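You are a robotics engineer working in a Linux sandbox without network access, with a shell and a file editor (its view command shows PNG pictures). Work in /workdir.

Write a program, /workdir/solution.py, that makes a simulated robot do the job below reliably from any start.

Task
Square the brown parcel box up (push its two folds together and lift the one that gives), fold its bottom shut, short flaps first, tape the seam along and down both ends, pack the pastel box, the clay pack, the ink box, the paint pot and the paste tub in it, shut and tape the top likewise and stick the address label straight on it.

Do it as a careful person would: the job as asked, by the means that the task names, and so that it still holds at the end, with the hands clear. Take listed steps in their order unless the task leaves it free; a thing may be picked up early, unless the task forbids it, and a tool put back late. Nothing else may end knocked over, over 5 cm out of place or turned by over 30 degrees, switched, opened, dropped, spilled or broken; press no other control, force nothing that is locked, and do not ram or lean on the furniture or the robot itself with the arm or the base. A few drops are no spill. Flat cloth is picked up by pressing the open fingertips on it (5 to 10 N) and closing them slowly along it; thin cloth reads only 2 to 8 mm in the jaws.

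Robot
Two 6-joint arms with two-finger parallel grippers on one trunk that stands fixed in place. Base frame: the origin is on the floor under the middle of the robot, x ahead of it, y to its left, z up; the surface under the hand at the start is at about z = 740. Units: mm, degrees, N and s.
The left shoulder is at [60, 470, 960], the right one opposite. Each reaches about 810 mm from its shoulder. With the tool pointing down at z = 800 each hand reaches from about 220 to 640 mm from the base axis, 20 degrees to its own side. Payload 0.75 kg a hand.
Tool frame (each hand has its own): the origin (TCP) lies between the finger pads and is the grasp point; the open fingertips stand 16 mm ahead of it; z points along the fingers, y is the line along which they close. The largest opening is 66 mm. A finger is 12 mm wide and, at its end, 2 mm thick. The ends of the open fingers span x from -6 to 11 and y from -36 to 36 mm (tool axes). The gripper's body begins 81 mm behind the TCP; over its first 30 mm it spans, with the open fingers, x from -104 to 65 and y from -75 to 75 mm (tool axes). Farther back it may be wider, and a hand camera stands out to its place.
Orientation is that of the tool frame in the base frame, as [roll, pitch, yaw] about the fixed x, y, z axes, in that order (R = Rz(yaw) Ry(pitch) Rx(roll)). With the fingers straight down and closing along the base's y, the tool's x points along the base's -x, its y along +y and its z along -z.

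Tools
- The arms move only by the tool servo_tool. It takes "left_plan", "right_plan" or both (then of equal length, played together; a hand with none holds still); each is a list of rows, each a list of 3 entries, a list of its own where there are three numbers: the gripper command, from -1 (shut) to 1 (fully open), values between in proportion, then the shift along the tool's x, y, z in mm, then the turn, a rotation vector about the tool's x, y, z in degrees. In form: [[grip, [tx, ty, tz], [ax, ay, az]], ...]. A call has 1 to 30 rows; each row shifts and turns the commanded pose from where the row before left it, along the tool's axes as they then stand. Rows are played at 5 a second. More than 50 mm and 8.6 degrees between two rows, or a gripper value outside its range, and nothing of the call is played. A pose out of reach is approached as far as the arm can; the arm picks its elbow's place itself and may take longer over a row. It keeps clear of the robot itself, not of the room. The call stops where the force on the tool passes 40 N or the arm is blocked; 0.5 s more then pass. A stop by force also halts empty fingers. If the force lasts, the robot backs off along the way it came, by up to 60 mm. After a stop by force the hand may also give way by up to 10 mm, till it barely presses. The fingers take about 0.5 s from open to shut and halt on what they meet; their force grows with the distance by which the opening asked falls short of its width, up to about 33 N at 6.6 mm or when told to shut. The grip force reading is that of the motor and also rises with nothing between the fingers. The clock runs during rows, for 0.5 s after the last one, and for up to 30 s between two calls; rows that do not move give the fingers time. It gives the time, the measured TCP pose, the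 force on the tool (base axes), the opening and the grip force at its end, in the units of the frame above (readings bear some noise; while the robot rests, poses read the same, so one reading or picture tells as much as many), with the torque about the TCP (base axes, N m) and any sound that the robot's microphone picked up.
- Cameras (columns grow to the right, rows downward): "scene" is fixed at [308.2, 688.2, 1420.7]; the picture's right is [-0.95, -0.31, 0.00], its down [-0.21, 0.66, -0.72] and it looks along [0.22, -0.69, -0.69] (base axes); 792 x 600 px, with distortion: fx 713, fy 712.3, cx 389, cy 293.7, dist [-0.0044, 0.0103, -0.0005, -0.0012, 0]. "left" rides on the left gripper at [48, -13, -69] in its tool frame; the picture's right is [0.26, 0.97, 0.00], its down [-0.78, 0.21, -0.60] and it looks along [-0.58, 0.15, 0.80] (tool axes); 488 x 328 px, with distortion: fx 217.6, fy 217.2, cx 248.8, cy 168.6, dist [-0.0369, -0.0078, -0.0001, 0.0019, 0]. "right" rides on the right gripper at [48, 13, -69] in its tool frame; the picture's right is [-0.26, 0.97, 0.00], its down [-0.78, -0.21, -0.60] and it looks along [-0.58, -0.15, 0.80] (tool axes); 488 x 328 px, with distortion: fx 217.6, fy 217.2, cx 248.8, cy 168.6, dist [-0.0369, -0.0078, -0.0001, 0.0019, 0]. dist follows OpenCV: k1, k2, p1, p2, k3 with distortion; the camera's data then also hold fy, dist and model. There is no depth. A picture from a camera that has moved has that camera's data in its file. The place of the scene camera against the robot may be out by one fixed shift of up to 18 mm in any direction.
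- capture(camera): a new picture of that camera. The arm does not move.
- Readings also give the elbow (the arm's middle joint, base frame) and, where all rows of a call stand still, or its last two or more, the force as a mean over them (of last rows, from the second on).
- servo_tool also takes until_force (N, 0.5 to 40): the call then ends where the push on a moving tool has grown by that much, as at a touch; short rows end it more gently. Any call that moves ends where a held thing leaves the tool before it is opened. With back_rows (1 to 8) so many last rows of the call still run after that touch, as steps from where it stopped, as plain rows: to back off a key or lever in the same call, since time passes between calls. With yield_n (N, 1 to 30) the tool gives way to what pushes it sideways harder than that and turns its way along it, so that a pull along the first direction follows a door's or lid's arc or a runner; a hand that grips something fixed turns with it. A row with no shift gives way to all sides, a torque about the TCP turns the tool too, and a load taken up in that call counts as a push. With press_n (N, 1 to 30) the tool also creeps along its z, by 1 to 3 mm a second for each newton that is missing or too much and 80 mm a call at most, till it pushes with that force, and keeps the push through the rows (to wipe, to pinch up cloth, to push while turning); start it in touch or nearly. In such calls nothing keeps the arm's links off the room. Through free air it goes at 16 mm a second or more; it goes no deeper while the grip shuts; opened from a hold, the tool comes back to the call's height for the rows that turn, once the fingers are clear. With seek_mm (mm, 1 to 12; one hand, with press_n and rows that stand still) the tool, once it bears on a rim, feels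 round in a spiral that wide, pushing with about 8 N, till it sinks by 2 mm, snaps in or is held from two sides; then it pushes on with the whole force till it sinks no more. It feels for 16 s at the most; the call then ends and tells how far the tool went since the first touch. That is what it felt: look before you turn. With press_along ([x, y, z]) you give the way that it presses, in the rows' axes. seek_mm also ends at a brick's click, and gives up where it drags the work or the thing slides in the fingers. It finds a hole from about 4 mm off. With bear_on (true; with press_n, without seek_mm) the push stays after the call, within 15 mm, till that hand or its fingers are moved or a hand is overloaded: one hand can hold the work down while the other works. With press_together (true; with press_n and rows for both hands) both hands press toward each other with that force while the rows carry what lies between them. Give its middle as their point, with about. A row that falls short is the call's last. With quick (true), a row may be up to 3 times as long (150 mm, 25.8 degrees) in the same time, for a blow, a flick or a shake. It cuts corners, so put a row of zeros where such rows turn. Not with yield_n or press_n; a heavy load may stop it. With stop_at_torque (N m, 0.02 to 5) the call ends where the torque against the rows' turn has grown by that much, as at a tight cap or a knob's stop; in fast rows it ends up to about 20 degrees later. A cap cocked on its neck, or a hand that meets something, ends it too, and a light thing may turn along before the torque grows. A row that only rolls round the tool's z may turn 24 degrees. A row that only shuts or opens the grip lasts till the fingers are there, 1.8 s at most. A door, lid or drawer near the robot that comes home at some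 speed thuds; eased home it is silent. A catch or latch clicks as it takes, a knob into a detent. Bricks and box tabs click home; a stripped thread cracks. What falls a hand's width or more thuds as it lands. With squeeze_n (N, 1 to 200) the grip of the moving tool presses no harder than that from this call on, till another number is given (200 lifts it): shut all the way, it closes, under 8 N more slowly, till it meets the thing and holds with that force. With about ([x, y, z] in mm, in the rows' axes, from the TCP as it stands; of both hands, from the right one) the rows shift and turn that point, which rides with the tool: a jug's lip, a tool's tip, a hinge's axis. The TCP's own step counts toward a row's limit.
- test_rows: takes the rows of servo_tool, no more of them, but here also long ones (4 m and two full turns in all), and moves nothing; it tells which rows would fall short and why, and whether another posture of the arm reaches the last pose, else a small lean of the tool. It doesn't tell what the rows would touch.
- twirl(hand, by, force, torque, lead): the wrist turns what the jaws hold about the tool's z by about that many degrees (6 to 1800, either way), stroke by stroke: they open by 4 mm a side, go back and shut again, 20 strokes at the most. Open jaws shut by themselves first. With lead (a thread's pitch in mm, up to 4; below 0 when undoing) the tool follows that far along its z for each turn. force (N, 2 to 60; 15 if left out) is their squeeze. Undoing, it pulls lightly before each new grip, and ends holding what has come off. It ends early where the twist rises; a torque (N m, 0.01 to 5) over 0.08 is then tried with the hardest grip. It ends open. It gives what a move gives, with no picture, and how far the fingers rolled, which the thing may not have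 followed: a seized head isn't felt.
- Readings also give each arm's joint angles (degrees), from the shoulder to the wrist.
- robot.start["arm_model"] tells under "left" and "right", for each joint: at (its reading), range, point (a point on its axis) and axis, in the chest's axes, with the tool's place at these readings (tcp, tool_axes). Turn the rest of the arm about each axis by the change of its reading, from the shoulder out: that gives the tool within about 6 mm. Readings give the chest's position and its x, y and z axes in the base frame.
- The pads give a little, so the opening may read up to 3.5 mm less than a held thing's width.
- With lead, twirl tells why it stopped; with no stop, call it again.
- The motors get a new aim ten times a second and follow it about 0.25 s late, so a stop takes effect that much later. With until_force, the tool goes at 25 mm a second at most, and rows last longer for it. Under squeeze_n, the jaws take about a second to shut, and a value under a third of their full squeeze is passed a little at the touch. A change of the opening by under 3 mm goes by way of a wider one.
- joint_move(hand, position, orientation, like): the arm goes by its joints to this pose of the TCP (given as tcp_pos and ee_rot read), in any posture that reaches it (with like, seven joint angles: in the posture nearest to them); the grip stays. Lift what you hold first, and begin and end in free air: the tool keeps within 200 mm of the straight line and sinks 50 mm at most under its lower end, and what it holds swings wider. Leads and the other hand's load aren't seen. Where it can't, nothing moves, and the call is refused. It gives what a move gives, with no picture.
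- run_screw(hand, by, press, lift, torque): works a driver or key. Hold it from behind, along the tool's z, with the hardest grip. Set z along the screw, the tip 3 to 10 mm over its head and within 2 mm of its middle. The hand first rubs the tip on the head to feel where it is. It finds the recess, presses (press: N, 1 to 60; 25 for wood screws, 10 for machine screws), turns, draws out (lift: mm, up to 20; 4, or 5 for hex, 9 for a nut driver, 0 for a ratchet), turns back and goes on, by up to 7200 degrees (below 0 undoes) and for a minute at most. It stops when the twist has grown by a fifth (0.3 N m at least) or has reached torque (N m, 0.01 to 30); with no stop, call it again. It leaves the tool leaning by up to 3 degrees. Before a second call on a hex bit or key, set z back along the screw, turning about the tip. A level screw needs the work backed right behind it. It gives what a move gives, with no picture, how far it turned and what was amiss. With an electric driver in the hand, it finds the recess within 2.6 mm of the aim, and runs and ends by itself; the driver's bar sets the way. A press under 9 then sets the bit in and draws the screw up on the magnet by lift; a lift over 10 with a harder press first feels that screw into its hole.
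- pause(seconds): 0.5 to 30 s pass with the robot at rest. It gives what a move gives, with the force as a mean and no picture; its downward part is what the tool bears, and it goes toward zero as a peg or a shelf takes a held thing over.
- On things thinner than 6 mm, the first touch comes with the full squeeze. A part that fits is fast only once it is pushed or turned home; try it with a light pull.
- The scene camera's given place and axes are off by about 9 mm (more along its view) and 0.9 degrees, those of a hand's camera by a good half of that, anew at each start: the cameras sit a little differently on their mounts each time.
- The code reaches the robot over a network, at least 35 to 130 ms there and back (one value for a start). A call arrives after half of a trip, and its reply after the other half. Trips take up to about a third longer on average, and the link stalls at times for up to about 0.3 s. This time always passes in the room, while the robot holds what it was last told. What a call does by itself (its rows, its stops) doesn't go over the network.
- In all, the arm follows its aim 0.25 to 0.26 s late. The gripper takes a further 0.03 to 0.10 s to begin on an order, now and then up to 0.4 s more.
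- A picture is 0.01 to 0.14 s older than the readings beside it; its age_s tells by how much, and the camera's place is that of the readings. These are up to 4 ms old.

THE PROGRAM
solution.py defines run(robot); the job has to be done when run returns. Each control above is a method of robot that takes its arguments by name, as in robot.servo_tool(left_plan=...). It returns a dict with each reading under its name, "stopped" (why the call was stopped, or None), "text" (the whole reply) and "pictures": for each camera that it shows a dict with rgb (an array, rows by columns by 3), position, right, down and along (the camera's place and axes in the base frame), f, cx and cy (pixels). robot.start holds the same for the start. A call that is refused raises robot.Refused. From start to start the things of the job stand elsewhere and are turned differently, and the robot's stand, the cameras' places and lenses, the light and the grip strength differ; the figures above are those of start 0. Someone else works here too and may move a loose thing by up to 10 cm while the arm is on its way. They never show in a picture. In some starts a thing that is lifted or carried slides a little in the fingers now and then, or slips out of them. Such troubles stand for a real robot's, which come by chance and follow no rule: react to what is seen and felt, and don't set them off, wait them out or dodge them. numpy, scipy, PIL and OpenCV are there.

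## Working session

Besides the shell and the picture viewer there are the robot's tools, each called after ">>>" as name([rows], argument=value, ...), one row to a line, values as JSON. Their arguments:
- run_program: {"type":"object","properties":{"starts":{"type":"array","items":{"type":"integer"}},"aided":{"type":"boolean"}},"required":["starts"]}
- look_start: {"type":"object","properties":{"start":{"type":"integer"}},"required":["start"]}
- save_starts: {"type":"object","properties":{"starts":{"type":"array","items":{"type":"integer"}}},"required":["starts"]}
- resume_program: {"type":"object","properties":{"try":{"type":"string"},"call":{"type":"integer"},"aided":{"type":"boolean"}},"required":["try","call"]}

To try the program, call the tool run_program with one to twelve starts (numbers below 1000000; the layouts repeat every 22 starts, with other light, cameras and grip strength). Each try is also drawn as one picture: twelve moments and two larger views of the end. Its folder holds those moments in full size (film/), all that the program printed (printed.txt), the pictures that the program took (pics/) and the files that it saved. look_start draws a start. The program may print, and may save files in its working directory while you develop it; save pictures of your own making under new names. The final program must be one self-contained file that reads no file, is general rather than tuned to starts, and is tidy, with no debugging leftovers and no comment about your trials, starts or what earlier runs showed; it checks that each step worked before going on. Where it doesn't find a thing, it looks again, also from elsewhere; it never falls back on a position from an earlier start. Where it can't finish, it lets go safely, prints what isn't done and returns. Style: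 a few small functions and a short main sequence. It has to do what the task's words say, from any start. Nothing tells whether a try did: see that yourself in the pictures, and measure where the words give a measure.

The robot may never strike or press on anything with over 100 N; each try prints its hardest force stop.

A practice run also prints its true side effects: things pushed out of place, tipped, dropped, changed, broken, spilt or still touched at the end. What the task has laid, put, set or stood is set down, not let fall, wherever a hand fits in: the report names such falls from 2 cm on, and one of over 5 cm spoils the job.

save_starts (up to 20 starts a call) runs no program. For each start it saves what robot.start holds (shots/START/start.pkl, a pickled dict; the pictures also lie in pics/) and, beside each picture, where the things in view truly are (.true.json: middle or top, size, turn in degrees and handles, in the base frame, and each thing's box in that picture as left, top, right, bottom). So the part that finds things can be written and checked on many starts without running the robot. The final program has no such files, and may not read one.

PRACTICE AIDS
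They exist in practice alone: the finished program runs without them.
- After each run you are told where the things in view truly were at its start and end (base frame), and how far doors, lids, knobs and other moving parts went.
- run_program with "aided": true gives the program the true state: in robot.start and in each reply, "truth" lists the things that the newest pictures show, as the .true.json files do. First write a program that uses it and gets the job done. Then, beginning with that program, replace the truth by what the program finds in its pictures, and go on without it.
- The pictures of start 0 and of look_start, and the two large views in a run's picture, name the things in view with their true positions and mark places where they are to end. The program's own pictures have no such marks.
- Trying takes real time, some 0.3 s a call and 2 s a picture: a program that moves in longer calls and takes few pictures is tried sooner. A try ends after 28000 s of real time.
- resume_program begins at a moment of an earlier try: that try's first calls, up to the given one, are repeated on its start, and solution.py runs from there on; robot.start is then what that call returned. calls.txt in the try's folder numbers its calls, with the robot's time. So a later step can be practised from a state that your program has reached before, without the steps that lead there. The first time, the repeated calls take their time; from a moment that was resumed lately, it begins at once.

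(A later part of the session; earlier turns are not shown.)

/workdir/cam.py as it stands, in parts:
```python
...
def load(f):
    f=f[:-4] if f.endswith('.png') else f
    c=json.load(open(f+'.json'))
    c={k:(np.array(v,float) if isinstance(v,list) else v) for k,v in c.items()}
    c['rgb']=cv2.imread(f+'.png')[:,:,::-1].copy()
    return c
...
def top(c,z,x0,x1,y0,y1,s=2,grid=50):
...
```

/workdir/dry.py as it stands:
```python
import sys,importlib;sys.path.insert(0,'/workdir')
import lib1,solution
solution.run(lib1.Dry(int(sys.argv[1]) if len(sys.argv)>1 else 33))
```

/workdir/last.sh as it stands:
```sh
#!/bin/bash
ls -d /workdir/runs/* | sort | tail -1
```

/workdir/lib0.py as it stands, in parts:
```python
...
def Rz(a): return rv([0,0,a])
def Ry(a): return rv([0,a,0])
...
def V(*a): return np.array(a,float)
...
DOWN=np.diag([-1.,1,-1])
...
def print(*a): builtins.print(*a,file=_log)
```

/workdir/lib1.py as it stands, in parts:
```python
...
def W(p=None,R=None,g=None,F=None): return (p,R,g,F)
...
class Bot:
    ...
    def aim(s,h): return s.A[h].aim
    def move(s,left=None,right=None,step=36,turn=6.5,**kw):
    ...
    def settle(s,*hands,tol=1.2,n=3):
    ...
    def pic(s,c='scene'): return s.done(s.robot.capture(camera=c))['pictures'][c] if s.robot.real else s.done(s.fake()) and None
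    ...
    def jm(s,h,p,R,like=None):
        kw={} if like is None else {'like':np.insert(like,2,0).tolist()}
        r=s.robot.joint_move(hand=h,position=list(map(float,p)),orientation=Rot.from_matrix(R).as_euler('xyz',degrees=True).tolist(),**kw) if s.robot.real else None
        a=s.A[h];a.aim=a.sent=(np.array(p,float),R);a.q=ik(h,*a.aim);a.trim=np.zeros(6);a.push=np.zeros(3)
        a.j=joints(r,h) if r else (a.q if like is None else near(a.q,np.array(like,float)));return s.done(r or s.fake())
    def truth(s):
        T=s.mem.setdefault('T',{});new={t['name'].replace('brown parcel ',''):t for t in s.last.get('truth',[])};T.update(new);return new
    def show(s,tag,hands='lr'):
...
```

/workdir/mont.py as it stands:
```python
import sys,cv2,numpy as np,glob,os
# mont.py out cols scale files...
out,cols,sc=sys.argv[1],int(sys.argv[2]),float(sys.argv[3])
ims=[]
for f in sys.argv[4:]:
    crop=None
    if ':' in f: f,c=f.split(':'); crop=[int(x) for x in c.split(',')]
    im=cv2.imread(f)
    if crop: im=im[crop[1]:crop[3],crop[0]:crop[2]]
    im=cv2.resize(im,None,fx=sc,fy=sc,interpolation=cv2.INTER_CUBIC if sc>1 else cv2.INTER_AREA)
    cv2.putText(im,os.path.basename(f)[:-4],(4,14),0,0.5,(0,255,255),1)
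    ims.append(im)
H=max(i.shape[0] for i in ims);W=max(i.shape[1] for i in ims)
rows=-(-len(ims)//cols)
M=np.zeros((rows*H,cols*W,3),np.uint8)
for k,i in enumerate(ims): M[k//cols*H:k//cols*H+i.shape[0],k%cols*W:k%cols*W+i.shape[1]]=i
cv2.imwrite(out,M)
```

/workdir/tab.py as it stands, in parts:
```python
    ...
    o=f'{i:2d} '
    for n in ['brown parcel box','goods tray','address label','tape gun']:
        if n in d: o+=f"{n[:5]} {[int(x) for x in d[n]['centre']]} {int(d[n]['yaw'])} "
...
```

View /workdir/v/a.png

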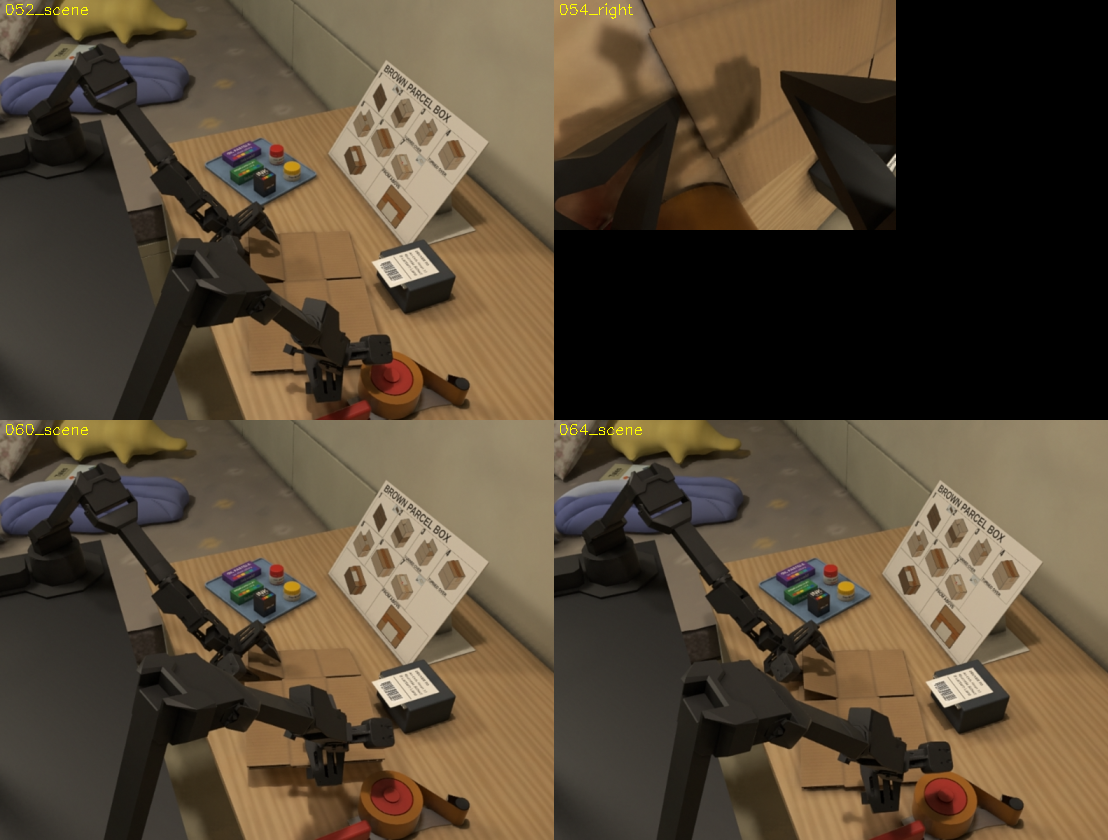

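```bash
cd /workdir; cat > /tmp/s.py <<'EOF'
import json,glob,numpy as np,cv2,pickle
L={}
for i in range(40):
    for f in glob.glob(f'shots/{i}/pics/*.true.json'):
        for t in json.load(open(f))['things']: L.setdefault(i%22,{})[t['name']]=t
pickle.dump(L,open('layouts.pkl','wb'))
s=.36;ims=[]
def px(p): return (int((560-p[1])*s),int((820-p[0])*s))
def rect(im,c,sz,yaw,col,off=(0,0)):
    a=np.radians(yaw);R=np.array([[np.cos(a),-np.sin(a)],[np.sin(a),np.cos(a)]])
    P=[np.array(c[:2])+R@(np.array(off)+np.array(k)*np.array(sz[:2])/2) for k in((1,1),(1,-1),(-1,-1),(-1,1))]
    cv2.polylines(im,[np.array([px(p) for p in P])],True,col,1,cv2.LINE_AA)
for i in range(22):
    im=np.full((int(580*s),int(1160*s),3),255,np.uint8);T=L[i]
    for x in(300,400,500,600,700): cv2.line(im,px((x,560)),px((x,-600)),(230,230,230))
    for y in range(-500,501,100): cv2.line(im,px((820,y)),px((240,y)),(230,230,230) if y else (170,170,170))
    for n,t in T.items():
        if n=='brown parcel box': rect(im,t['centre'],(380,251),t['yaw'],(0,80,160),(80,0))
        elif n=='red tape gun':
            rect(im,t['centre'],t['size'],t['yaw'],(0,0,255))
        elif 'size' in t and 'centre' in t: rect(im,t['centre'],t['size'],t['yaw'],(200,0,0))
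    cv2.putText(im,str(i),(2,14),0,.5,(0,0,0));cv2.rectangle(im,(0,0),(im.shape[1]-1,im.shape[0]-1),(0,0,0));ims.append(im)
    g=T.get('red tape gun');b=T.get('brown parcel box',{});print(i,b.get('centre'),b.get('yaw'),g and (g['centre'],g['yaw'],g.get('handles')))
ims+=[ims[0]*0]*2
cv2.imwrite('v/a.png',np.vstack([np.hstack(ims[k:k+4]) for k in range(0,24,4)]))
print(L[11].get('red tape gun'))
EOF
python3 /tmp/s.py
```

```text
0 [474.0, -17.0, 742.0] -87.0 None
1 [467.0, 56.0, 742.0] -96.0 None
2 [465.0, -75.0, 742.0] -90.0 None
3 [399.0, -77.0, 742.0] -96.0 None
4 [496.0, -61.0, 742.0] -79.0 None
5 [470.0, -33.0, 742.0] -109.0 None
6 [465.0, -75.0, 742.0] -90.0 None
7 [480.0, -32.0, 742.0] -86.0 None
8 [492.0, 20.0, 742.0] -81.0 None
9 [412.0, -66.0, 742.0] -73.0 None
10 [430.0, -58.0, 742.0] -95.0 None
11 [465.0, -25.0, 742.0] -90.0 None
12 None None None
13 [465.0, -25.0, 742.0] -90.0 None
14 [465.0, 25.0, 742.0] -90.0 None
15 [493.0, -125.0, 742.0] -102.0 None
16 [465.0, -25.0, 742.0] -90.0 None
17 [421.0, -75.0, 742.0] -108.0 None
18 [451.0, -59.0, 742.0] -93.0 None
19 [502.0, -69.0, 742.0] -89.0 None
20 [456.0, 25.0, 742.0] -101.0 None
21 None None None
None
```

View /workdir/v/a.png

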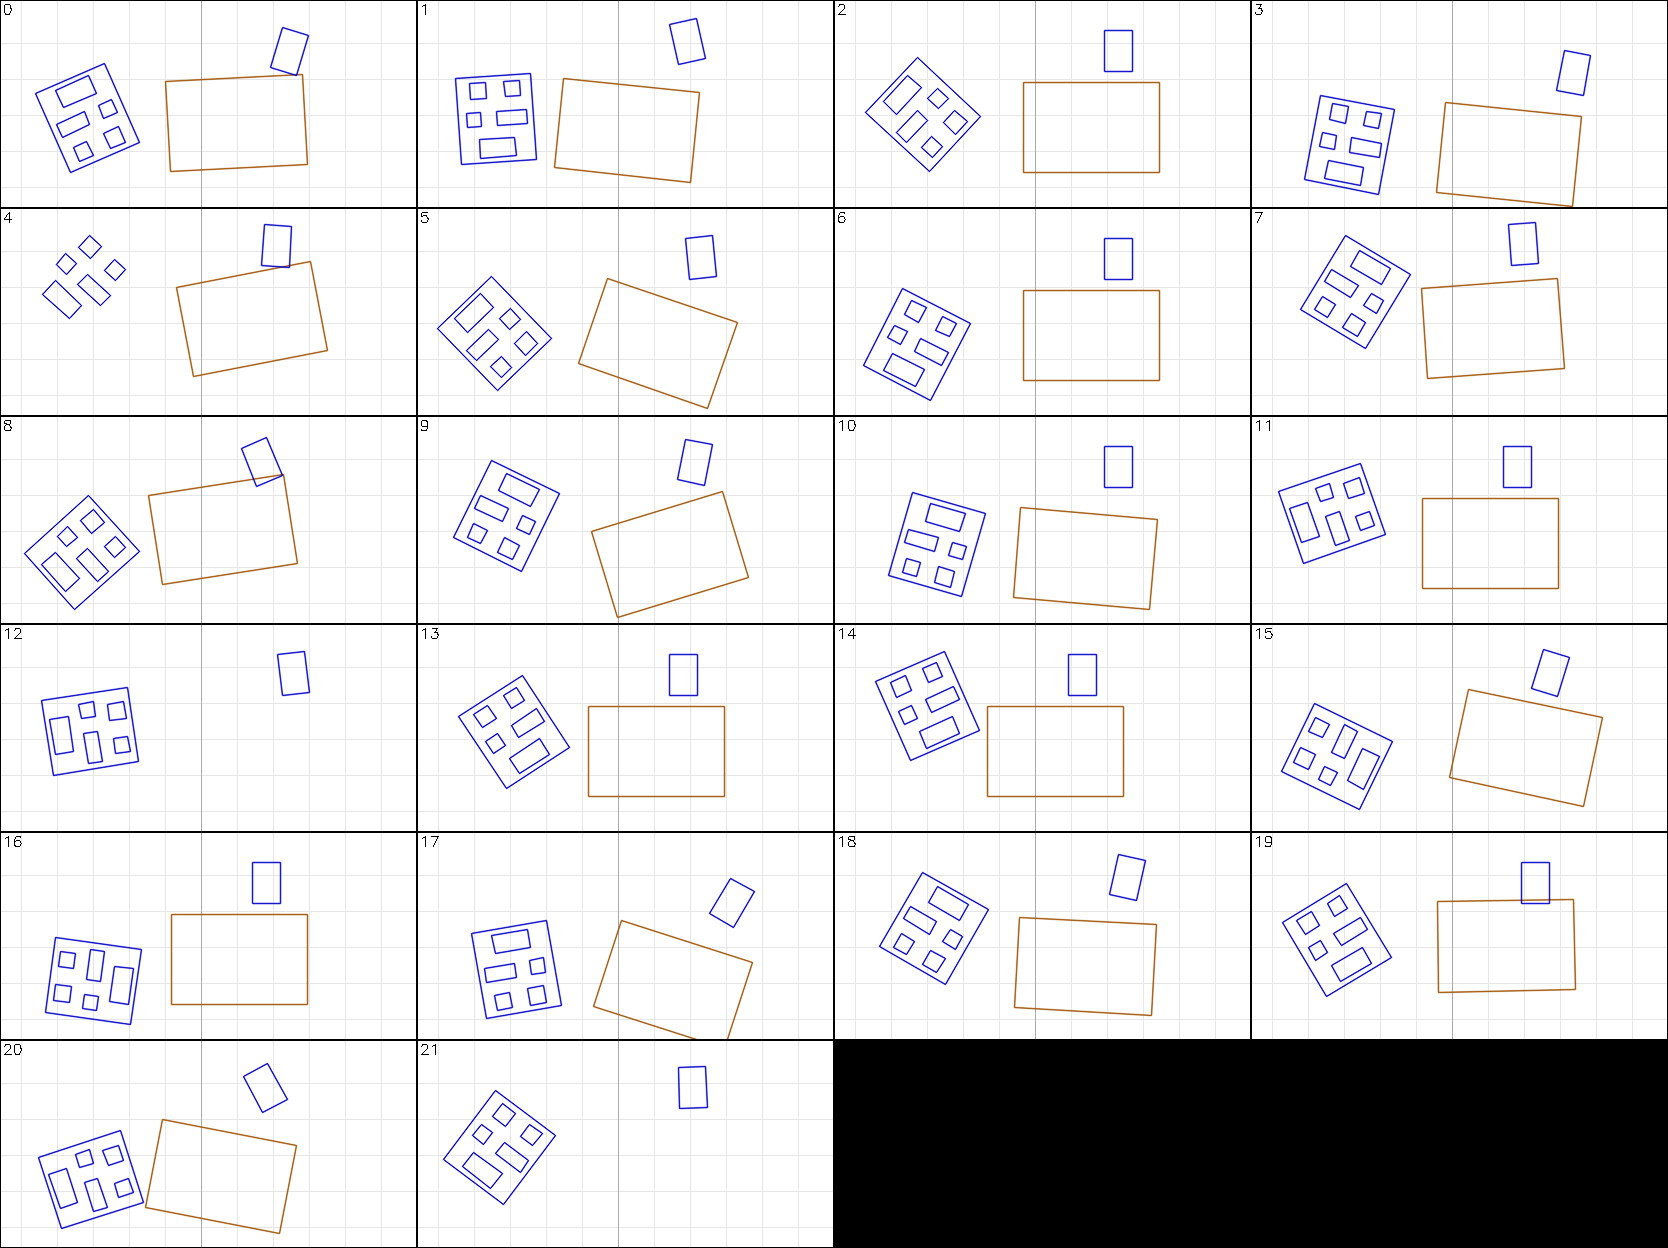

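```bash
cd /workdir; cat > /tmp/s.py <<'EOF'
import sys;sys.path.insert(0,'/workdir')
from cam import *
ims=[]
for i in range(20):
    best=None
    for k in (i,i+22):
        if k>39: continue
        c=load(f'shots/{k}/pics/000_scene');im=top(c,770,200,800,-680,500,s=.33,grid=100)
        h=cv2.cvtColor(im[:,200:],cv2.COLOR_BGR2HSV);sc=((h[...,0]<6)|(h[...,0]>174))&(h[...,1]>130)&(h[...,2]>70)
        if best is None or sc.sum()>best[0]: best=(sc.sum(),im)
    im=best[1];cv2.putText(im,str(i),(30,30),0,.6,(255,255,255),2);ims.append(im)
cv2.imwrite('v/a.png',np.vstack([np.hstack(ims[k:k+4]) for k in range(0,20,4)]))
EOF
python3 /tmp/s.py
```

```text
(no output)
```

View /workdir/v/a.png

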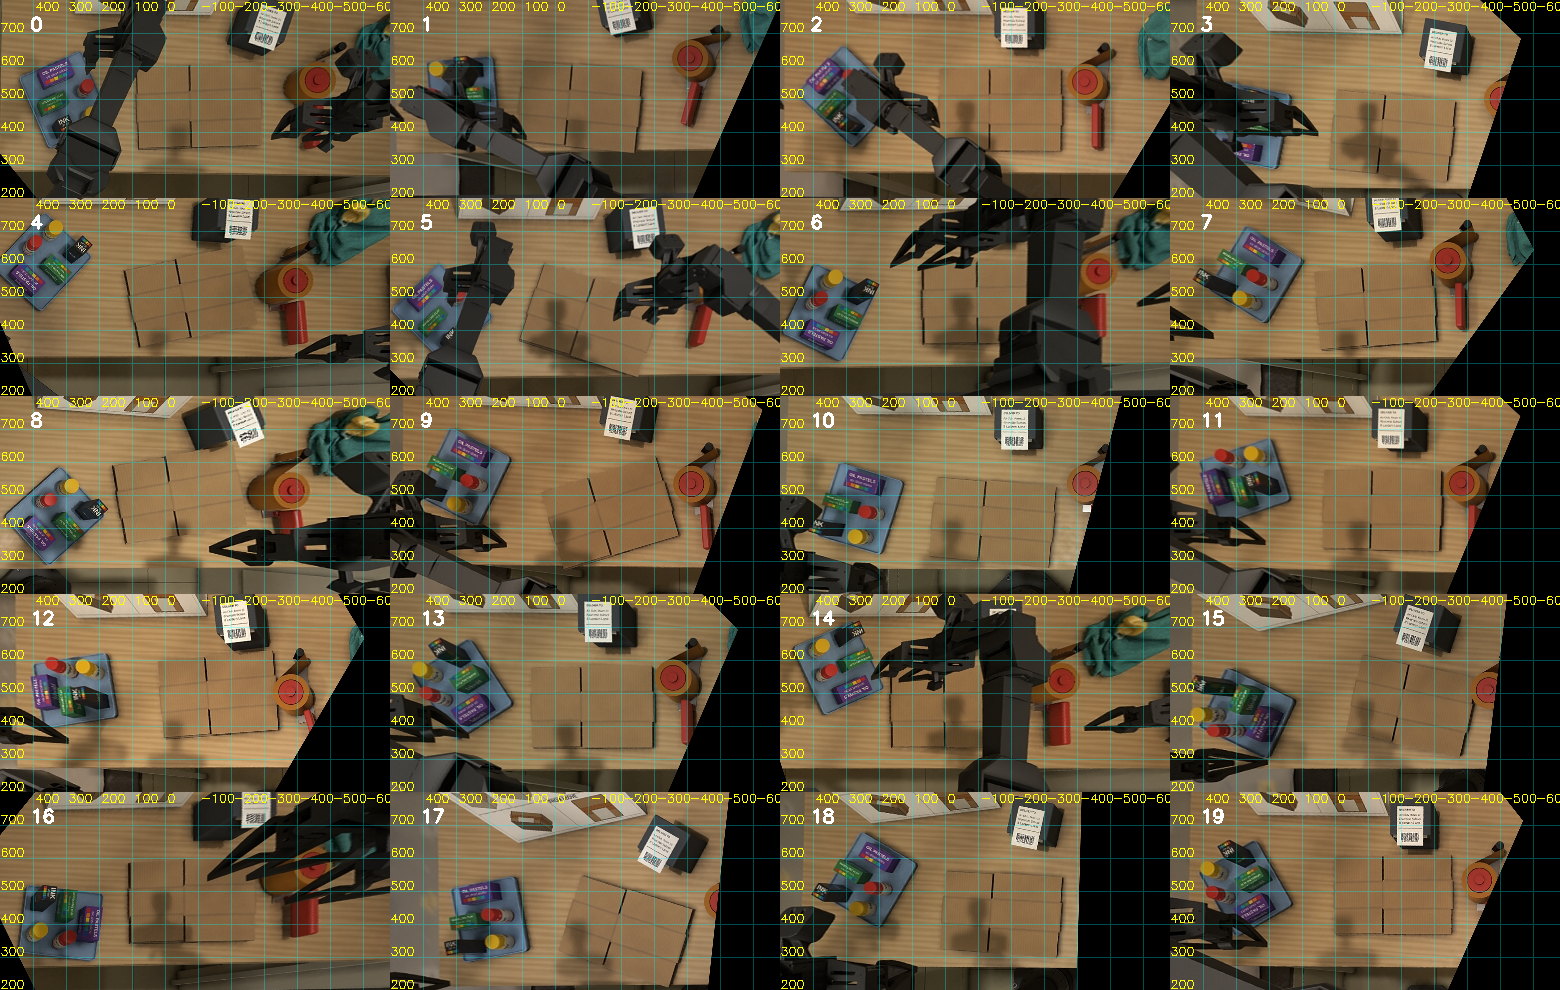

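```bash
cd /workdir; cat > solution.py <<'EOF'
import sys,time; sys.path.insert(0,'/workdir')
from lib1 import *
def boxframe(b):
    b.pic();t=b.truth().get('box inside') if b.robot.real else dict(top=[400,15,823],yaw=-90)
    B=Rz(t['yaw']+90);O=V(*t['top'][:2],740)+B@V(40,0,0)
    return B,(lambda x,y,z:O+B@V(x,y,z))
def run(robot):
    b=Bot(robot)
    b.jm('left',[380,200,950],DOWN);b.jm('right',[430,-200,950],DOWN)
    L=lambda a:Rz(-90)@Ry(-a)@DOWN
    R=lambda a:Rz(90)@Ry(-a)@DOWN
    b.move(left=([465,70,790],L(10),1),right=([465,-220,790],R(10),1));b.settle('left','right')
    b.move(left=([465,70,750],),until_force=3);b.move(right=([465,-220,750],),until_force=3);b.show('on')
    d=V(-30,45,0)
    b.move(left=W(b.aim('left')[0],F=[0,0,-8]),right=W(b.aim('right')[0],F=[0,0,-8]))
    b.move(left=W(b.aim('left')[0]+d,F=[-2,2,-8]),right=W(b.aim('right')[0]+d,F=[-2,2,-8]),step=10);b.show('dragged')
    b.move(left=W(b.aim('left')[0]+30*Z,F=[0,0,0]),right=W(b.aim('right')[0]+30*Z,F=[0,0,0]))
    for la,ra,hl,hr in ((25,25,1,5),(25,0,1,2),(15,15,1,5),(32,25,0.5,4)):
        B,P=boxframe(b);b.show(f'try {la} {ra}')
        RL,RR=B@L(la),B@R(ra);tl=RL@V(5,0,16);tr=RR@V(5,0,16)
        b.move(left=W(P(0,130,25)-tl,RL,.6),right=W(P(0,-290,25)-tr,RR,.6));b.settle('left','right')
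        b.move(left=W(P(0,130,-8)-tl),until_force=3);dl=b.aim('left')[0][2]+tl[2]-740
        b.move(right=W(P(0,-290,-8)-tr),until_force=3);dr=b.aim('right')[0][2]+tr[2]-740;print(dl,dr)
        b.move(left=W(P(0,126,dl+hl+1)-tl),right=W(P(0,-286,dr+hr)-tr));b.settle('left','right',tol=.7)
        b.move(left=W(P(0,119,dl+hl)-tl),right=W(P(0,-279,dr+hr)-tr),step=4);b.show('touch')
        b.move(left=W(F=B@V(0,-14,0)),right=W(F=B@V(0,14,0)));b.show('sq')
        for z in (12,25,45):
            b.move(right=W(P(0,-279+z*z/320,dr+hr+z)-tr),step=5);b.show(f'up{z}')
        b.pic()
        b.move(right=W(P(0,-279,dr+hr+3)-tr),step=8)
        b.move(left=W(F=[0,0,0]),right=W(F=[0,0,0]))
        b.move(left=W(P(0,135,20)-tl),right=W(P(0,-295,20)-tr));b.show('rel')
EOF
python3 dry.py | grep -v '^[#[]'
```

```text
-8.0 -8.0
-8.0 -8.0
-8.0 -8.0
-8.0 -8.0
```

>>> run_program(starts=[33], aided=true)

```text
start 33: the program crashed; ended at 18 s after 12 calls; force stops 0; side effects: none; picture: runs/023_start33/film.png
truly, at the start (base frame, mm): brown parcel box middle [465.0, -25.0, 742.0], turned -90.0 degrees; pastel box middle [524.0, 411.0, 757.0], turned 19.0 degrees; brown parcel box inside top [425.0, -25.0, 823.0], turned -90.0 degrees; clay pack middle [508.0, 320.0, 760.0], turned 19.0 degrees; ink box middle [529.0, 243.0, 773.0], turned 19.0 degrees; paint pot middle [607.0, 355.0, 769.0], turned 109.0 degrees; paste tub middle [619.0, 274.0, 764.0], turned 109.0 degrees; address label middle [679.0, -180.0, 815.0], turned -90.0 degrees; goods tray middle [550.0, 335.0, 745.0], turned 19.0 degrees; brown parcel box front bottom flap middle [379.0, -25.0, 742.0], turned to 0.0 degrees (shut 90.0, open 0.0); brown parcel box left bottom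 flap middle [383.0, 5.0, 748.0], turned to 0.0 degrees (shut 90.0, open 0.0); brown parcel box back bottom flap middle [379.0, -185.0, 751.0], turned to 0.0 degrees (shut 90.0, open 0.0); brown parcel box right bottom flap middle [383.0, -215.0, 745.0], turned to -0.0 degrees (shut 90.0, open 0.0); brown parcel box left wall middle [465.0, 5.0, 748.0], turned to 2.0 degrees (shut 90.0, open 0.0); brown parcel box back wall middle [465.0, -185.0, 751.0], turned to 178.0 degrees (shut 90.0, open 0.0); brown parcel box right wall middle [465.0, -215.0, 745.0], turned to 2.0 degrees (shut 90.0, open 0.0)
truly, at the end (base frame, mm): brown parcel box middle [437.0, 18.0, 742.0], turned -92.0 degrees; pastel box middle [524.0, 411.0, 757.0], turned 19.0 degrees; brown parcel box inside top [398.0, 19.0, 823.0], turned -92.0 degrees; clay pack middle [508.0, 320.0, 760.0], turned 19.0 degrees; ink box middle [529.0, 243.0, 773.0], turned 19.0 degrees; paint pot middle [607.0, 355.0, 769.0], turned 109.0 degrees; paste tub middle [619.0, 274.0, 764.0], turned 109.0 degrees; address label middle [679.0, -180.0, 815.0], turned -90.0 degrees; brown parcel box right wall middle [429.0, -172.0, 745.0], turned to 2.0 degrees (shut 90.0, open 0.0); brown parcel box back wall middle [431.0, -142.0, 751.0], turned to 178.0 degrees (shut 90.0, open 0.0); brown parcel box left wall middle [438.0, 48.0, 748.0], turned to 2.0 degrees (shut 90.0, open 0.0); brown parcel box right top flap middle [512.0, -176.0, 745.0], turned to 0.0 degrees (shut 90.0, open 0.0); brown parcel box back top flap middle [517.0, -146.0, 751.0], turned to 0.0 degrees (shut 90.0, open 0.0); brown parcel box right bottom flap middle [347.0, -169.0, 745.0], turned to -0.0 degrees (shut 90.0, open 0.0); brown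 parcel box back bottom flap middle [344.0, -139.0, 751.0], turned to 0.0 degrees (shut 90.0, open 0.0); brown parcel box left bottom flap middle [356.0, 51.0, 748.0], turned to 0.0 degrees (shut 90.0, open 0.0)
truly, parts that move: brown parcel box front bottom flap turns from 90 (shut) to 0 (open) degrees: 0 at the start, 0 to 0 on the way, 0 at the end; brown parcel box left bottom flap turns from 90 (shut) to 0 (open) degrees: 0 at the start, 0 to 0 on the way, 0 at the end; brown parcel box back bottom flap turns from 90 (shut) to 0 (open) degrees: 0 at the start, 0 to 0 on the way, 0 at the end; brown parcel box right bottom flap turns from 90 (shut) to 0 (open) degrees: -0 at the start, -0 to -0 on the way, -0 at the end; brown parcel box left wall turns from 90 (shut) to 0 (open) degrees: 2 at the start, 2 to 2 on the way, 2 at the end; brown parcel box back wall turns from 90 (shut) to 0 (open) degrees: 178 at the start, 178 to 178 on the way, 178 at the end; brown parcel box right wall turns from 90 (shut) to 0 (open) degrees: 2 at the start, 2 to 2 on the way, 2 at the end; brown parcel box left top flap turns from 90 (shut) to 0 (open) degrees: 0 at the start, 0 to 0 on the way, 0 at the end
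Traceback (most recent call last):
  File "solution.py", line 19, in run
    B,P=boxframe(b);b.show(f'try {la} {ra}')
        ~~~~~~~~^^^
  File "solution.py", line 5, in boxframe
    B=Rz(t['yaw']+90);O=V(*t['top'][:2],740)+B@V(40,0,0)
         ~^^^^^^^
TypeError: 'NoneType' object is not subscriptable
```

```bash
cd /workdir; R=$(./last.sh); cat $R/log.txt | sed 's/ \(bb\|bt\|fb\|ft\|lb\|lt\|rb\|rt\)-\?[01]\b//g; s/ w[0-9]*//g'; python3 mont.py v/a.png 2 1.3 $(ls $R/pics/*scene.png | tail -7 | sed -n '1p;3p' | sed 's/$/:200,200,792,600/') 
```

```text
  stopped: touch
  stopped: touch
#8 on t13 l:[463 71 764] e[0 0 0] F[-3 4 1] r:[463 -221 771] e[0 0 0] F[0 0 1] | box[465 -25 742] y-90 t0 lw2 rw2
#10 dragged t17 l:[427 125 764] e[-6 10 0] F[4 -4 -3] r:[423 -174 772] e[-10 2 0] F[4 1 0] | box[437 18 742] y-92 t0 lw2 rw2
```

View /workdir/v/a.png

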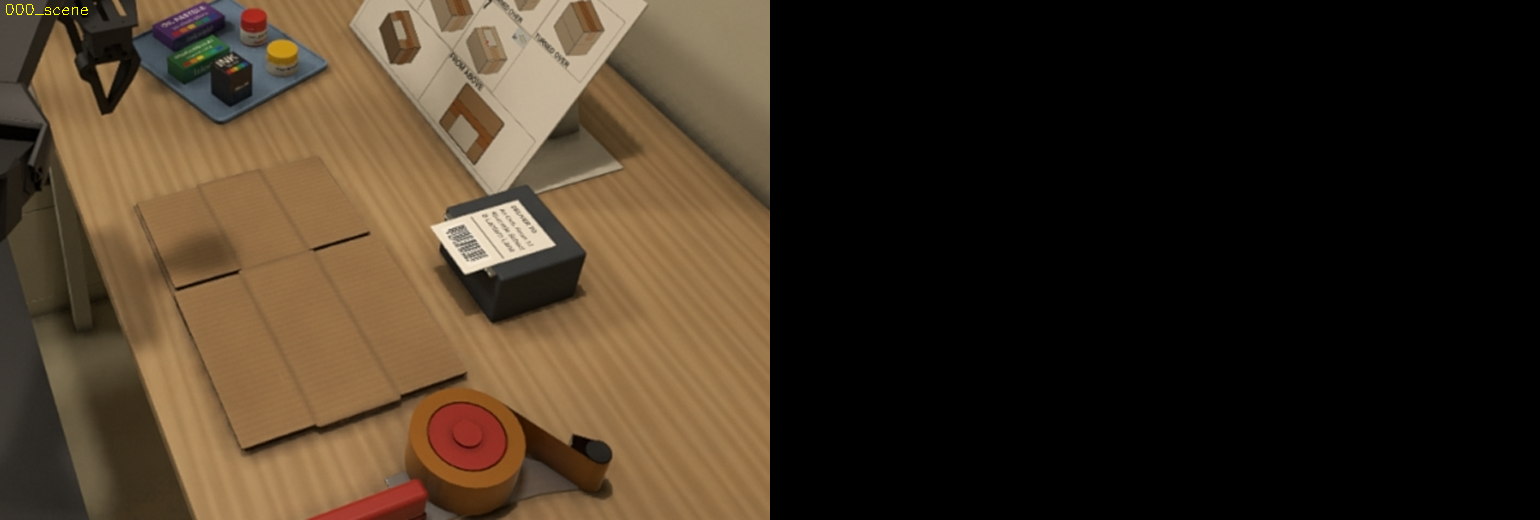

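```bash
cd /workdir; sed -i "s/for t in s.last.get('truth',\[\])}/for t in s.last.get('truth',s.r.get('truth',[]))}/" lib1.py
python3 - <<'EOF'
s=open('solution.py').read()
a=s.index("    b.jm('left'");c=s.index("    L=lambda");d=s.index("    b.move(left=([465,70,790]");e=s.index("    for la,ra")
s=s[:a]+s[c:d]+s[e:]
s=s.replace("Bot(robot)","Bot(robot,('023_start33',12))").replace("b.pic();t=b.truth().get('box inside')","t=b.truth().get('box inside')")
open('solution.py','w').write(s)
EOF
cat > lg.sh <<'EOF'
#!/bin/bash
R=${1:-$(/workdir/last.sh)}
cat $R/log.txt | sed 's/ \(bb\|bt\|fb\|ft\|lb\|lt\|rb\|rt\)-\?[01]\b//g; s/ w66//g; s/ w0//g' | grep -v 'stopped: touch'
EOF
chmod +x lg.sh
```

```text
(no output)
```

>>> resume_program(try="023_start33", call=12, aided=true)

```text
start 33: the program crashed; ended at 18 s after 0 calls; force stops 0; side effects: none; picture: runs/024_start33/film.png
truly, at the start (base frame, mm): brown parcel box middle [465.0, -25.0, 742.0], turned -90.0 degrees; pastel box middle [524.0, 411.0, 757.0], turned 19.0 degrees; brown parcel box inside top [425.0, -25.0, 823.0], turned -90.0 degrees; clay pack middle [508.0, 320.0, 760.0], turned 19.0 degrees; ink box middle [529.0, 243.0, 773.0], turned 19.0 degrees; paint pot middle [607.0, 355.0, 769.0], turned 109.0 degrees; paste tub middle [619.0, 274.0, 764.0], turned 109.0 degrees; address label middle [679.0, -180.0, 815.0], turned -90.0 degrees; goods tray middle [550.0, 335.0, 745.0], turned 19.0 degrees; brown parcel box front bottom flap middle [379.0, -25.0, 742.0], turned to 0.0 degrees (shut 90.0, open 0.0); brown parcel box left bottom flap middle [383.0, 5.0, 748.0], turned to 0.0 degrees (shut 90.0, open 0.0); brown parcel box back bottom flap middle [379.0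, -185.0, 751.0], turned to 0.0 degrees (shut 90.0, open 0.0); brown parcel box right bottom flap middle [383.0, -215.0, 745.0], turned to -0.0 degrees (shut 90.0, open 0.0); brown parcel box left wall middle [465.0, 5.0, 748.0], turned to 2.0 degrees (shut 90.0, open 0.0); brown parcel box back wall middle [465.0, -185.0, 751.0], turned to 178.0 degrees (shut 90.0, open 0.0); brown parcel box right wall middle [465.0, -215.0, 745.0], turned to 2.0 degrees (shut 90.0, open 0.0)
truly, at the end (base frame, mm): brown parcel box middle [439.0, 15.0, 742.0], turned -92.0 degrees; pastel box middle [524.0, 411.0, 757.0], turned 19.0 degrees; brown parcel box inside top [399.0, 16.0, 823.0], turned -92.0 degrees; clay pack middle [508.0, 320.0, 760.0], turned 19.0 degrees; ink box middle [529.0, 243.0, 773.0], turned 19.0 degrees; paint pot middle [607.0, 355.0, 769.0], turned 109.0 degrees; paste tub middle [619.0, 274.0, 764.0], turned 109.0 degrees; address label middle [679.0, -180.0, 815.0], turned -90.0 degrees; brown parcel box right wall middle [433.0, -175.0, 745.0], turned to 2.0 degrees (shut 90.0, open 0.0); brown parcel box back wall middle [434.0, -145.0, 751.0], turned to 178.0 degrees (shut 90.0, open 0.0); brown parcel box left wall middle [440.0, 45.0, 748.0], turned to 2.0 degrees (shut 90.0, open 0.0); brown parcel box right top flap middle [516.0, -177.0, 745.0], turned to 0.0 degrees (shut 90.0, open 0.0); brown parcel box right bottom flap middle [351.0, -172.0, 745.0], turned to -0.0 degrees (shut 90.0, open 0.0); brown parcel box back top flap middle [520.0, -147.0, 751.0], turned to 0.0 degrees (shut 90.0, open 0.0); brown parcel box back bottom flap middle [348.0, -142.0, 751.0], turned to 0.0 degrees (shut 90.0, open 0.0); brown parcel box left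 bottom flap middle [357.0, 48.0, 748.0], turned to 0.0 degrees (shut 90.0, open 0.0)
truly, parts that move: brown parcel box front bottom flap turns from 90 (shut) to 0 (open) degrees: 0 at the start, 0 to 0 on the way, 0 at the end; brown parcel box left bottom flap turns from 90 (shut) to 0 (open) degrees: 0 at the start, 0 to 0 on the way, 0 at the end; brown parcel box back bottom flap turns from 90 (shut) to 0 (open) degrees: 0 at the start, 0 to 0 on the way, 0 at the end; brown parcel box right bottom flap turns from 90 (shut) to 0 (open) degrees: -0 at the start, -0 to -0 on the way, -0 at the end; brown parcel box left wall turns from 90 (shut) to 0 (open) degrees: 2 at the start, 2 to 2 on the way, 2 at the end; brown parcel box back wall turns from 90 (shut) to 0 (open) degrees: 178 at the start, 178 to 178 on the way, 178 at the end; brown parcel box right wall turns from 90 (shut) to 0 (open) degrees: 2 at the start, 2 to 2 on the way, 2 at the end; brown parcel box left top flap turns from 90 (shut) to 0 (open) degrees: 0 at the start, 0 to 0 on the way, 0 at the end
Traceback (most recent call last):
  File "solution.py", line 12, in run
    B,P=boxframe(b);b.show(f'try {la} {ra}')
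        ~~~~~~~~^^^
  File "solution.py", line 5, in boxframe
    B=Rz(t['yaw']+90);O=V(*t['top'][:2],740)+B@V(40,0,0)
         ~^^^^^^^
TypeError: 'NoneType' object is not subscriptable
```

```bash
cd /workdir; R=$(./last.sh); ./lg.sh; python3 mont.py v/a.png 2 1.3 $(ls $R/pics/*scene.png | tail -4 | sed -n '1p;2p' | sed 's/$/:200,200,792,600/') 
```

```text
(no output)
```

View /workdir/v/a.png

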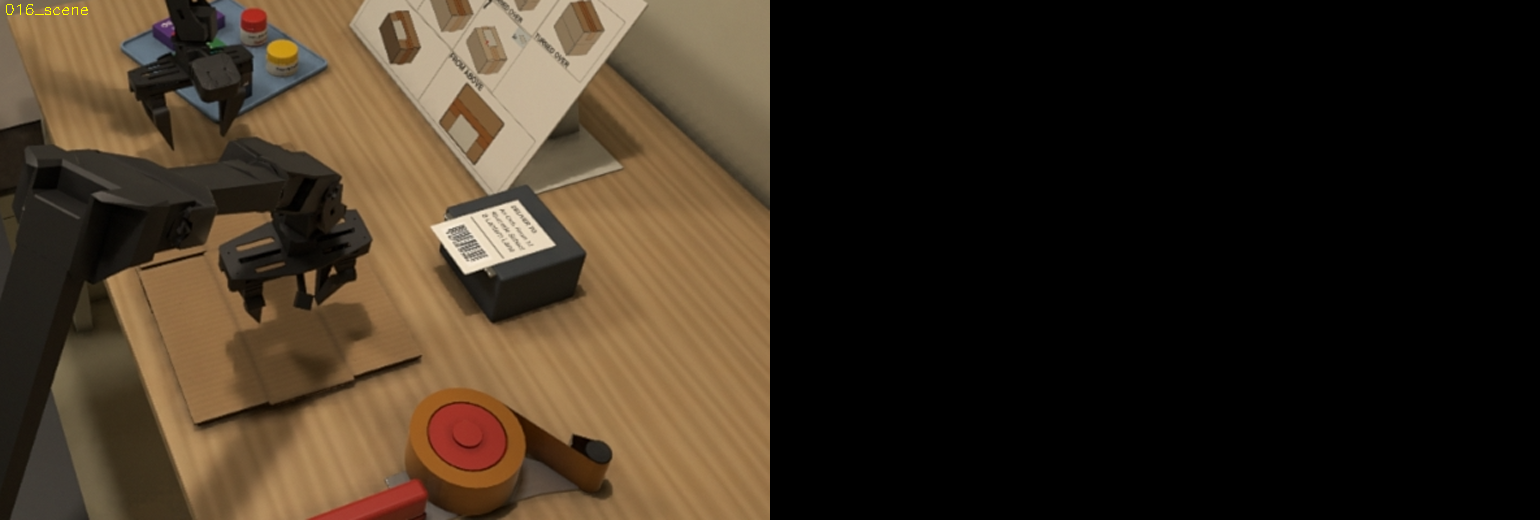

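```bash
cd /workdir; python3 -c "
import pickle
from lib1 import *
import builtins
S=pickle.load(open('runs/023_start33/state.pkl','rb'))
builtins.print(S.keys());builtins.print([t['name'] for t in S[12][3]['truth']]);builtins.print([t['name'] for t in S[11][3]['truth']])
"; grep -n "def truth" -A2 lib1.py
```

```text
dict_keys([1, 2, 3, 4, 5, 6, 7, 8, 9, 10, 11, 12])
['brown parcel box', 'pastel box', 'brown parcel box inside', 'clay pack', 'ink box', 'paint pot', 'paste tub', 'address label', 'brown parcel box right wall', 'brown parcel box back wall', 'brown parcel box left wall', 'brown parcel box right top flap', 'brown parcel box back top flap', 'brown parcel box right bottom flap', 'brown parcel box back bottom flap', 'brown parcel box left bottom flap']
['brown parcel box', 'pastel box', 'brown parcel box inside', 'clay pack', 'ink box', 'paint pot', 'paste tub', 'address label', 'brown parcel box right wall', 'brown parcel box back wall', 'brown parcel box left wall', 'brown parcel box right top flap', 'brown parcel box back top flap', 'brown parcel box right bottom flap', 'brown parcel box back bottom flap', 'brown parcel box left bottom flap']
145:    def truth(s):
146-        T=s.mem.setdefault('T',{});new={t['name'].replace('brown parcel ',''):t for t in s.last.get('truth',s.r.get('truth',[]))};T.update(new);return new
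147-    def show(s,tag,hands='lr'):
```

```bash
cd /workdir; sed -i "s/for t in s.last.get('truth',s.r.get('truth',\[\]))}/for t in list(s.r.get('truth',[]))+list(s.last.get('truth',[]))}/" lib1.py; grep -n "def truth" -A1 lib1.py
```

```text
145:    def truth(s):
146-        T=s.mem.setdefault('T',{});new={t['name'].replace('brown parcel ',''):t for t in list(s.r.get('truth',[]))+list(s.last.get('truth',[]))};T.update(new);return new
```

>>> resume_program(try="023_start33", call=12, aided=true)

```text
start 33: the program ran to its end; ended at 115 s after 75 calls; force stops 0; side effects: pc ink is still touched; picture: runs/025_start33/film.png
truly, at the start (base frame, mm): brown parcel box middle [465.0, -25.0, 742.0], turned -90.0 degrees; pastel box middle [524.0, 411.0, 757.0], turned 19.0 degrees; brown parcel box inside top [425.0, -25.0, 823.0], turned -90.0 degrees; clay pack middle [508.0, 320.0, 760.0], turned 19.0 degrees; ink box middle [529.0, 243.0, 773.0], turned 19.0 degrees; paint pot middle [607.0, 355.0, 769.0], turned 109.0 degrees; paste tub middle [619.0, 274.0, 764.0], turned 109.0 degrees; address label middle [679.0, -180.0, 815.0], turned -90.0 degrees; goods tray middle [550.0, 335.0, 745.0], turned 19.0 degrees; brown parcel box front bottom flap middle [379.0, -25.0, 742.0], turned to 0.0 degrees (shut 90.0, open 0.0); brown parcel box left bottom flap middle [383.0, 5.0, 748.0], turned to 0.0 degrees (shut 90.0, open 0.0); brown parcel box back bottom flap middle [379.0, -185.0, 751.0], turned to 0.0 degrees (shut 90.0, open 0.0); brown parcel box right bottom flap middle [383.0, -215.0, 745.0], turned to -0.0 degrees (shut 90.0, open 0.0); brown parcel box left wall middle [465.0, 5.0, 748.0], turned to 2.0 degrees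 (shut 90.0, open 0.0); brown parcel box back wall middle [465.0, -185.0, 751.0], turned to 178.0 degrees (shut 90.0, open 0.0); brown parcel box right wall middle [465.0, -215.0, 745.0], turned to 2.0 degrees (shut 90.0, open 0.0)
truly, at the end (base frame, mm): brown parcel box middle [423.0, 133.0, 742.0], turned -100.0 degrees; pastel box middle [543.0, 450.0, 757.0], turned 12.0 degrees; brown parcel box inside top [384.0, 140.0, 824.0], turned -100.0 degrees; clay pack middle [516.0, 363.0, 760.0], turned 12.0 degrees; ink box middle [528.0, 284.0, 773.0], turned 12.0 degrees; paint pot middle [619.0, 385.0, 769.0], turned 102.0 degrees; paste tub middle [621.0, 303.0, 764.0], turned 101.0 degrees; address label middle [679.0, -180.0, 815.0], turned -90.0 degrees; brown parcel box left wall middle [428.0, 162.0, 748.0], turned to 2.0 degrees (shut 90.0, open 0.0); brown parcel box left top flap middle [510.0, 148.0, 748.0], turned to 0.1 degrees (shut 90.0, open 0.0); brown parcel box right wall middle [390.0, -55.0, 745.0], turned to 2.0 degrees (shut 90.0, open 0.0); brown parcel box left bottom flap middle [347.0, 177.0, 748.0], turned to 0.1 degrees (shut 90.0, open 0.0); brown parcel box right top flap middle [471.0, -69.0, 745.0], turned to -0.0 degrees (shut 90.0, open 0.0); brown parcel box front top flap middle [508.0, 118.0, 742.0], turned to 0.0 degrees (shut 90.0, open 0.0); brown parcel box back wall middle [395.0, -25.0, 751.0], turned to 178.0 degrees (shut 90.0, open 0.0); brown parcel box front bottom flap middle [338.0, 148.0, 742.0], turned to -0.0 degrees (shut 90.0, open 0.0)
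truly, parts that move: brown parcel box front bottom flap turns from 90 (shut) to 0 (open) degrees: 0 at the start, 0 to 0 on the way, -0 at the end; brown parcel box left bottom flap turns from 90 (shut) to 0 (open) degrees: 0 at the start, 0 to 0.1 on the way, 0.1 at the end; brown parcel box back bottom flap turns from 90 (shut) to 0 (open) degrees: 0 at the start, 0 to 0.3 on the way, 0.3 at the end; brown parcel box right bottom flap turns from 90 (shut) to 0 (open) degrees: -0 at the start, -0 to -0 on the way, -0 at the end; brown parcel box left wall turns from 90 (shut) to 0 (open) degrees: 2 at the start, 2 to 2 on the way, 2 at the end; brown parcel box back wall turns from 90 (shut) to 0 (open) degrees: 178 at the start, 178 to 178 on the way, 178 at the end; brown parcel box right wall turns from 90 (shut) to 0 (open) degrees: 2 at the start, 2 to 2 on the way, 2 at the end; brown parcel box right top flap turns from 90 (shut) to 0 (open) degrees: 0 at the start, 0 to 0 on the way, -0 at the end
```

```bash
cd /workdir; R=$(./last.sh); ./lg.sh; python3 mont.py v/a.png 2 1.3 $(ls $R/pics/*scene.png | tail -4 | sed -n '1p;2p' | sed 's/$/:200,200,792,600/') 
```

```text
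#12 try 25 25 t18 l:[435 116 806] e[2 0 12] F[2 -1 -2] r:[433 -174 809] e[0 2 8] F[0 1 -3] | box[439 15 742] y-92 t0 lw2 rw2
9.585984098710128 2.7859840987100597
#23 touch t31 l:[444 137 766] e[0 1 -1] F[-4 3 2] w53 r:[429 -265 764] e[0 2 0] F[-3 -1 2] w52 | box[439 15 742] y-92 t0 lw2 rw2
#24 sq t33 l:[413 87 776] e[-30 -48 9] F[-2 1 1] w53 r:[418 -224 772] e[-11 43 8] F[-3 -3 2] w52 | box[439 47 742] y-93 t0 lw2 rw2
#25 up12 t34 l:[414 87 776] e[-30 -49 9] F[-2 2 1] w53 r:[417 -221 785] e[-12 45 9] F[1 0 -3] w52 | box[439 47 742] y-93 t0 lw2 rw2
#26 up25 t36 l:[414 87 776] e[-29 -49 9] F[-2 2 1] w53 r:[418 -218 800] e[-12 46 11] F[2 1 -4] w52 | box[439 47 742] y-93 t0 lw2 rw2
#27 up45 t37 l:[414 86 776] e[-29 -49 9] F[-2 1 1] w53 r:[416 -213 820] e[-13 47 10] F[0 0 -3] w52 | box[439 47 742] y-93 t0 lw2 rw2
#31 rel t42 l:[444 153 776] e[1 1 -1] F[4 -2 -2] w53 r:[430 -281 779] e[2 1 3] F[3 1 -3] w52 | box[439 47 742] y-93 t0 lw2 rw2
#31 try 25 0 t42 l:[444 153 776] e[1 1 -1] F[4 -2 -2] w53 r:[430 -281 779] e[2 1 3] F[3 1 -3] w52 | box[439 47 742] y-93 t0 lw2 rw2
10.885984098710082 0.2999999999999545
#41 touch t55 l:[446 168 769] e[0 0 0] F[-4 2 1] w53 r:[427 -227 761] e[2 0 3] F[-5 -3 0] w52 | box[439 47 742] y-93 t0 lw2 rw2
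#42 sq t57 l:[419 118 778] e[-28 -50 9] F[-2 1 1] w53 r:[414 -187 764] e[-11 40 6] F[-4 -7 1] w52 | box[439 83 742] y-95 t0 lw2 rw2
#43 up12 t58 l:[419 118 778] e[-27 -50 10] F[-1 1 1] w53 r:[414 -184 776] e[-12 42 6] F[0 -4 -3] w52 | box[439 85 745] y-95 t2 lw2 rw2
#44 up25 t59 l:[419 118 778] e[-27 -50 10] F[-1 2 0] w53 r:[413 -183 790] e[-12 42 7] F[0 -4 -4] w52 | box[438 85 749] y-95 t4 lw2 rw2
#45 up45 t61 l:[419 117 778] e[-27 -51 10] F[-2 1 1] w53 r:[406 -166 812] e[-20 54 9] F[1 0 -3] w52 | box[436 86 742] y-96 t0 lw2 rw2
#49 rel t66 l:[448 185 776] e[1 1 -1] F[4 -2 -3] w53 r:[426 -241 780] e[1 2 4] F[4 3 -3] w52 | box[436 86 742] y-96 t0 lw2 rw2
#49 try 15 15 t66 l:[448 185 776] e[1 1 -1] F[4 -2 -3] w53 r:[426 -241 780] e[1 2 4] F[4 3 -3] w52 | box[436 86 742] y-96 t0 lw2 rw2
7.551091553862307 1.9510915538623976
#60 touch t80 l:[450 204 767] e[0 1 2] F[-4 2 1] w53 r:[409 -191 765] e[2 0 1] F[-4 -2 1] w52 | box[436 86 742] y-96 t0 lw2 rw2
#61 sq t81 l:[423 148 774] e[-27 -55 9] F[-2 1 2] w53 r:[396 -159 770] e[-12 32 6] F[-3 -7 1] w52 | box[428 114 743] y-99 t1 lw2 rw2
#62 up12 t83 l:[422 147 774] e[-27 -56 9] F[-2 0 2] w53 r:[399 -157 784] e[-9 33 8] F[-1 -4 -4] w52 | box[428 115 747] y-98 t3 lw2 rw2
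#63 up25 t84 l:[423 147 774] e[-27 -56 9] F[0 0 1] w53 r:[399 -156 798] e[-9 34 9] F[-1 -4 -4] w52 | box[428 116 751] y-98 t5 lw2 rw2
#64 up45 t86 l:[423 147 775] e[-26 -56 9] F[-1 0 1] w53 r:[392 -140 822] e[-17 45 14] F[1 2 -4] w52 | box[428 116 742] y-98 t0 lw2 rw2
#68 rel t90 l:[452 220 778] e[1 0 1] F[5 -1 -4] w53 r:[406 -204 781] e[0 3 4] F[3 2 -3] w52 | box[428 116 742] y-98 t0 lw2 rw2
#68 try 32 25 t90 l:[452 220 778] e[1 0 1] F[5 -1 -4] w53 r:[406 -204 781] e[0 3 4] F[3 2 -3] w52 | box[428 116 742] y-98 t0 lw2 rw2
23.58163414033106 2.585984098710128
#79 touch t104 l:[446 237 782] e[0 0 2] F[-4 1 0] w53 r:[390 -163 763] e[1 0 0] F[-4 -2 1] w53 | box[428 116 742] y-98 t0 lw2 rw2
#80 sq t106 l:[424 188 791] e[-22 -50 11] F[-1 1 -1] w53 r:[381 -137 770] e[-9 26 7] F[-2 -4 2] w53 | box[423 133 742] y-100 t0 lw2 rw2
#81 up12 t107 l:[424 188 791] e[-22 -50 11] F[0 1 0] w53 r:[377 -129 787] e[-13 34 12] F[0 0 -4] w53 | box[423 133 742] y-100 t0 lw2 rw2
#82 up25 t108 l:[424 188 791] e[-22 -50 11] F[-1 0 1] w53 r:[377 -126 802] e[-13 35 14] F[0 0 -2] w53 | box[423 133 742] y-100 t0 lw2 rw2
#83 up45 t110 l:[424 188 791] e[-22 -50 11] F[1 0 -1] w53 r:[377 -122 822] e[-13 35 14] F[1 2 -3] w53 | box[423 133 742] y-100 t0 lw2 rw2
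#87 rel t115 l:[447 254 778] e[-1 1 1] F[-1 0 2] w53 r:[387 -177 782] e[0 2 6] F[4 2 -3] w53 | box[423 133 742] y-100 t0 lw2 rw2
```

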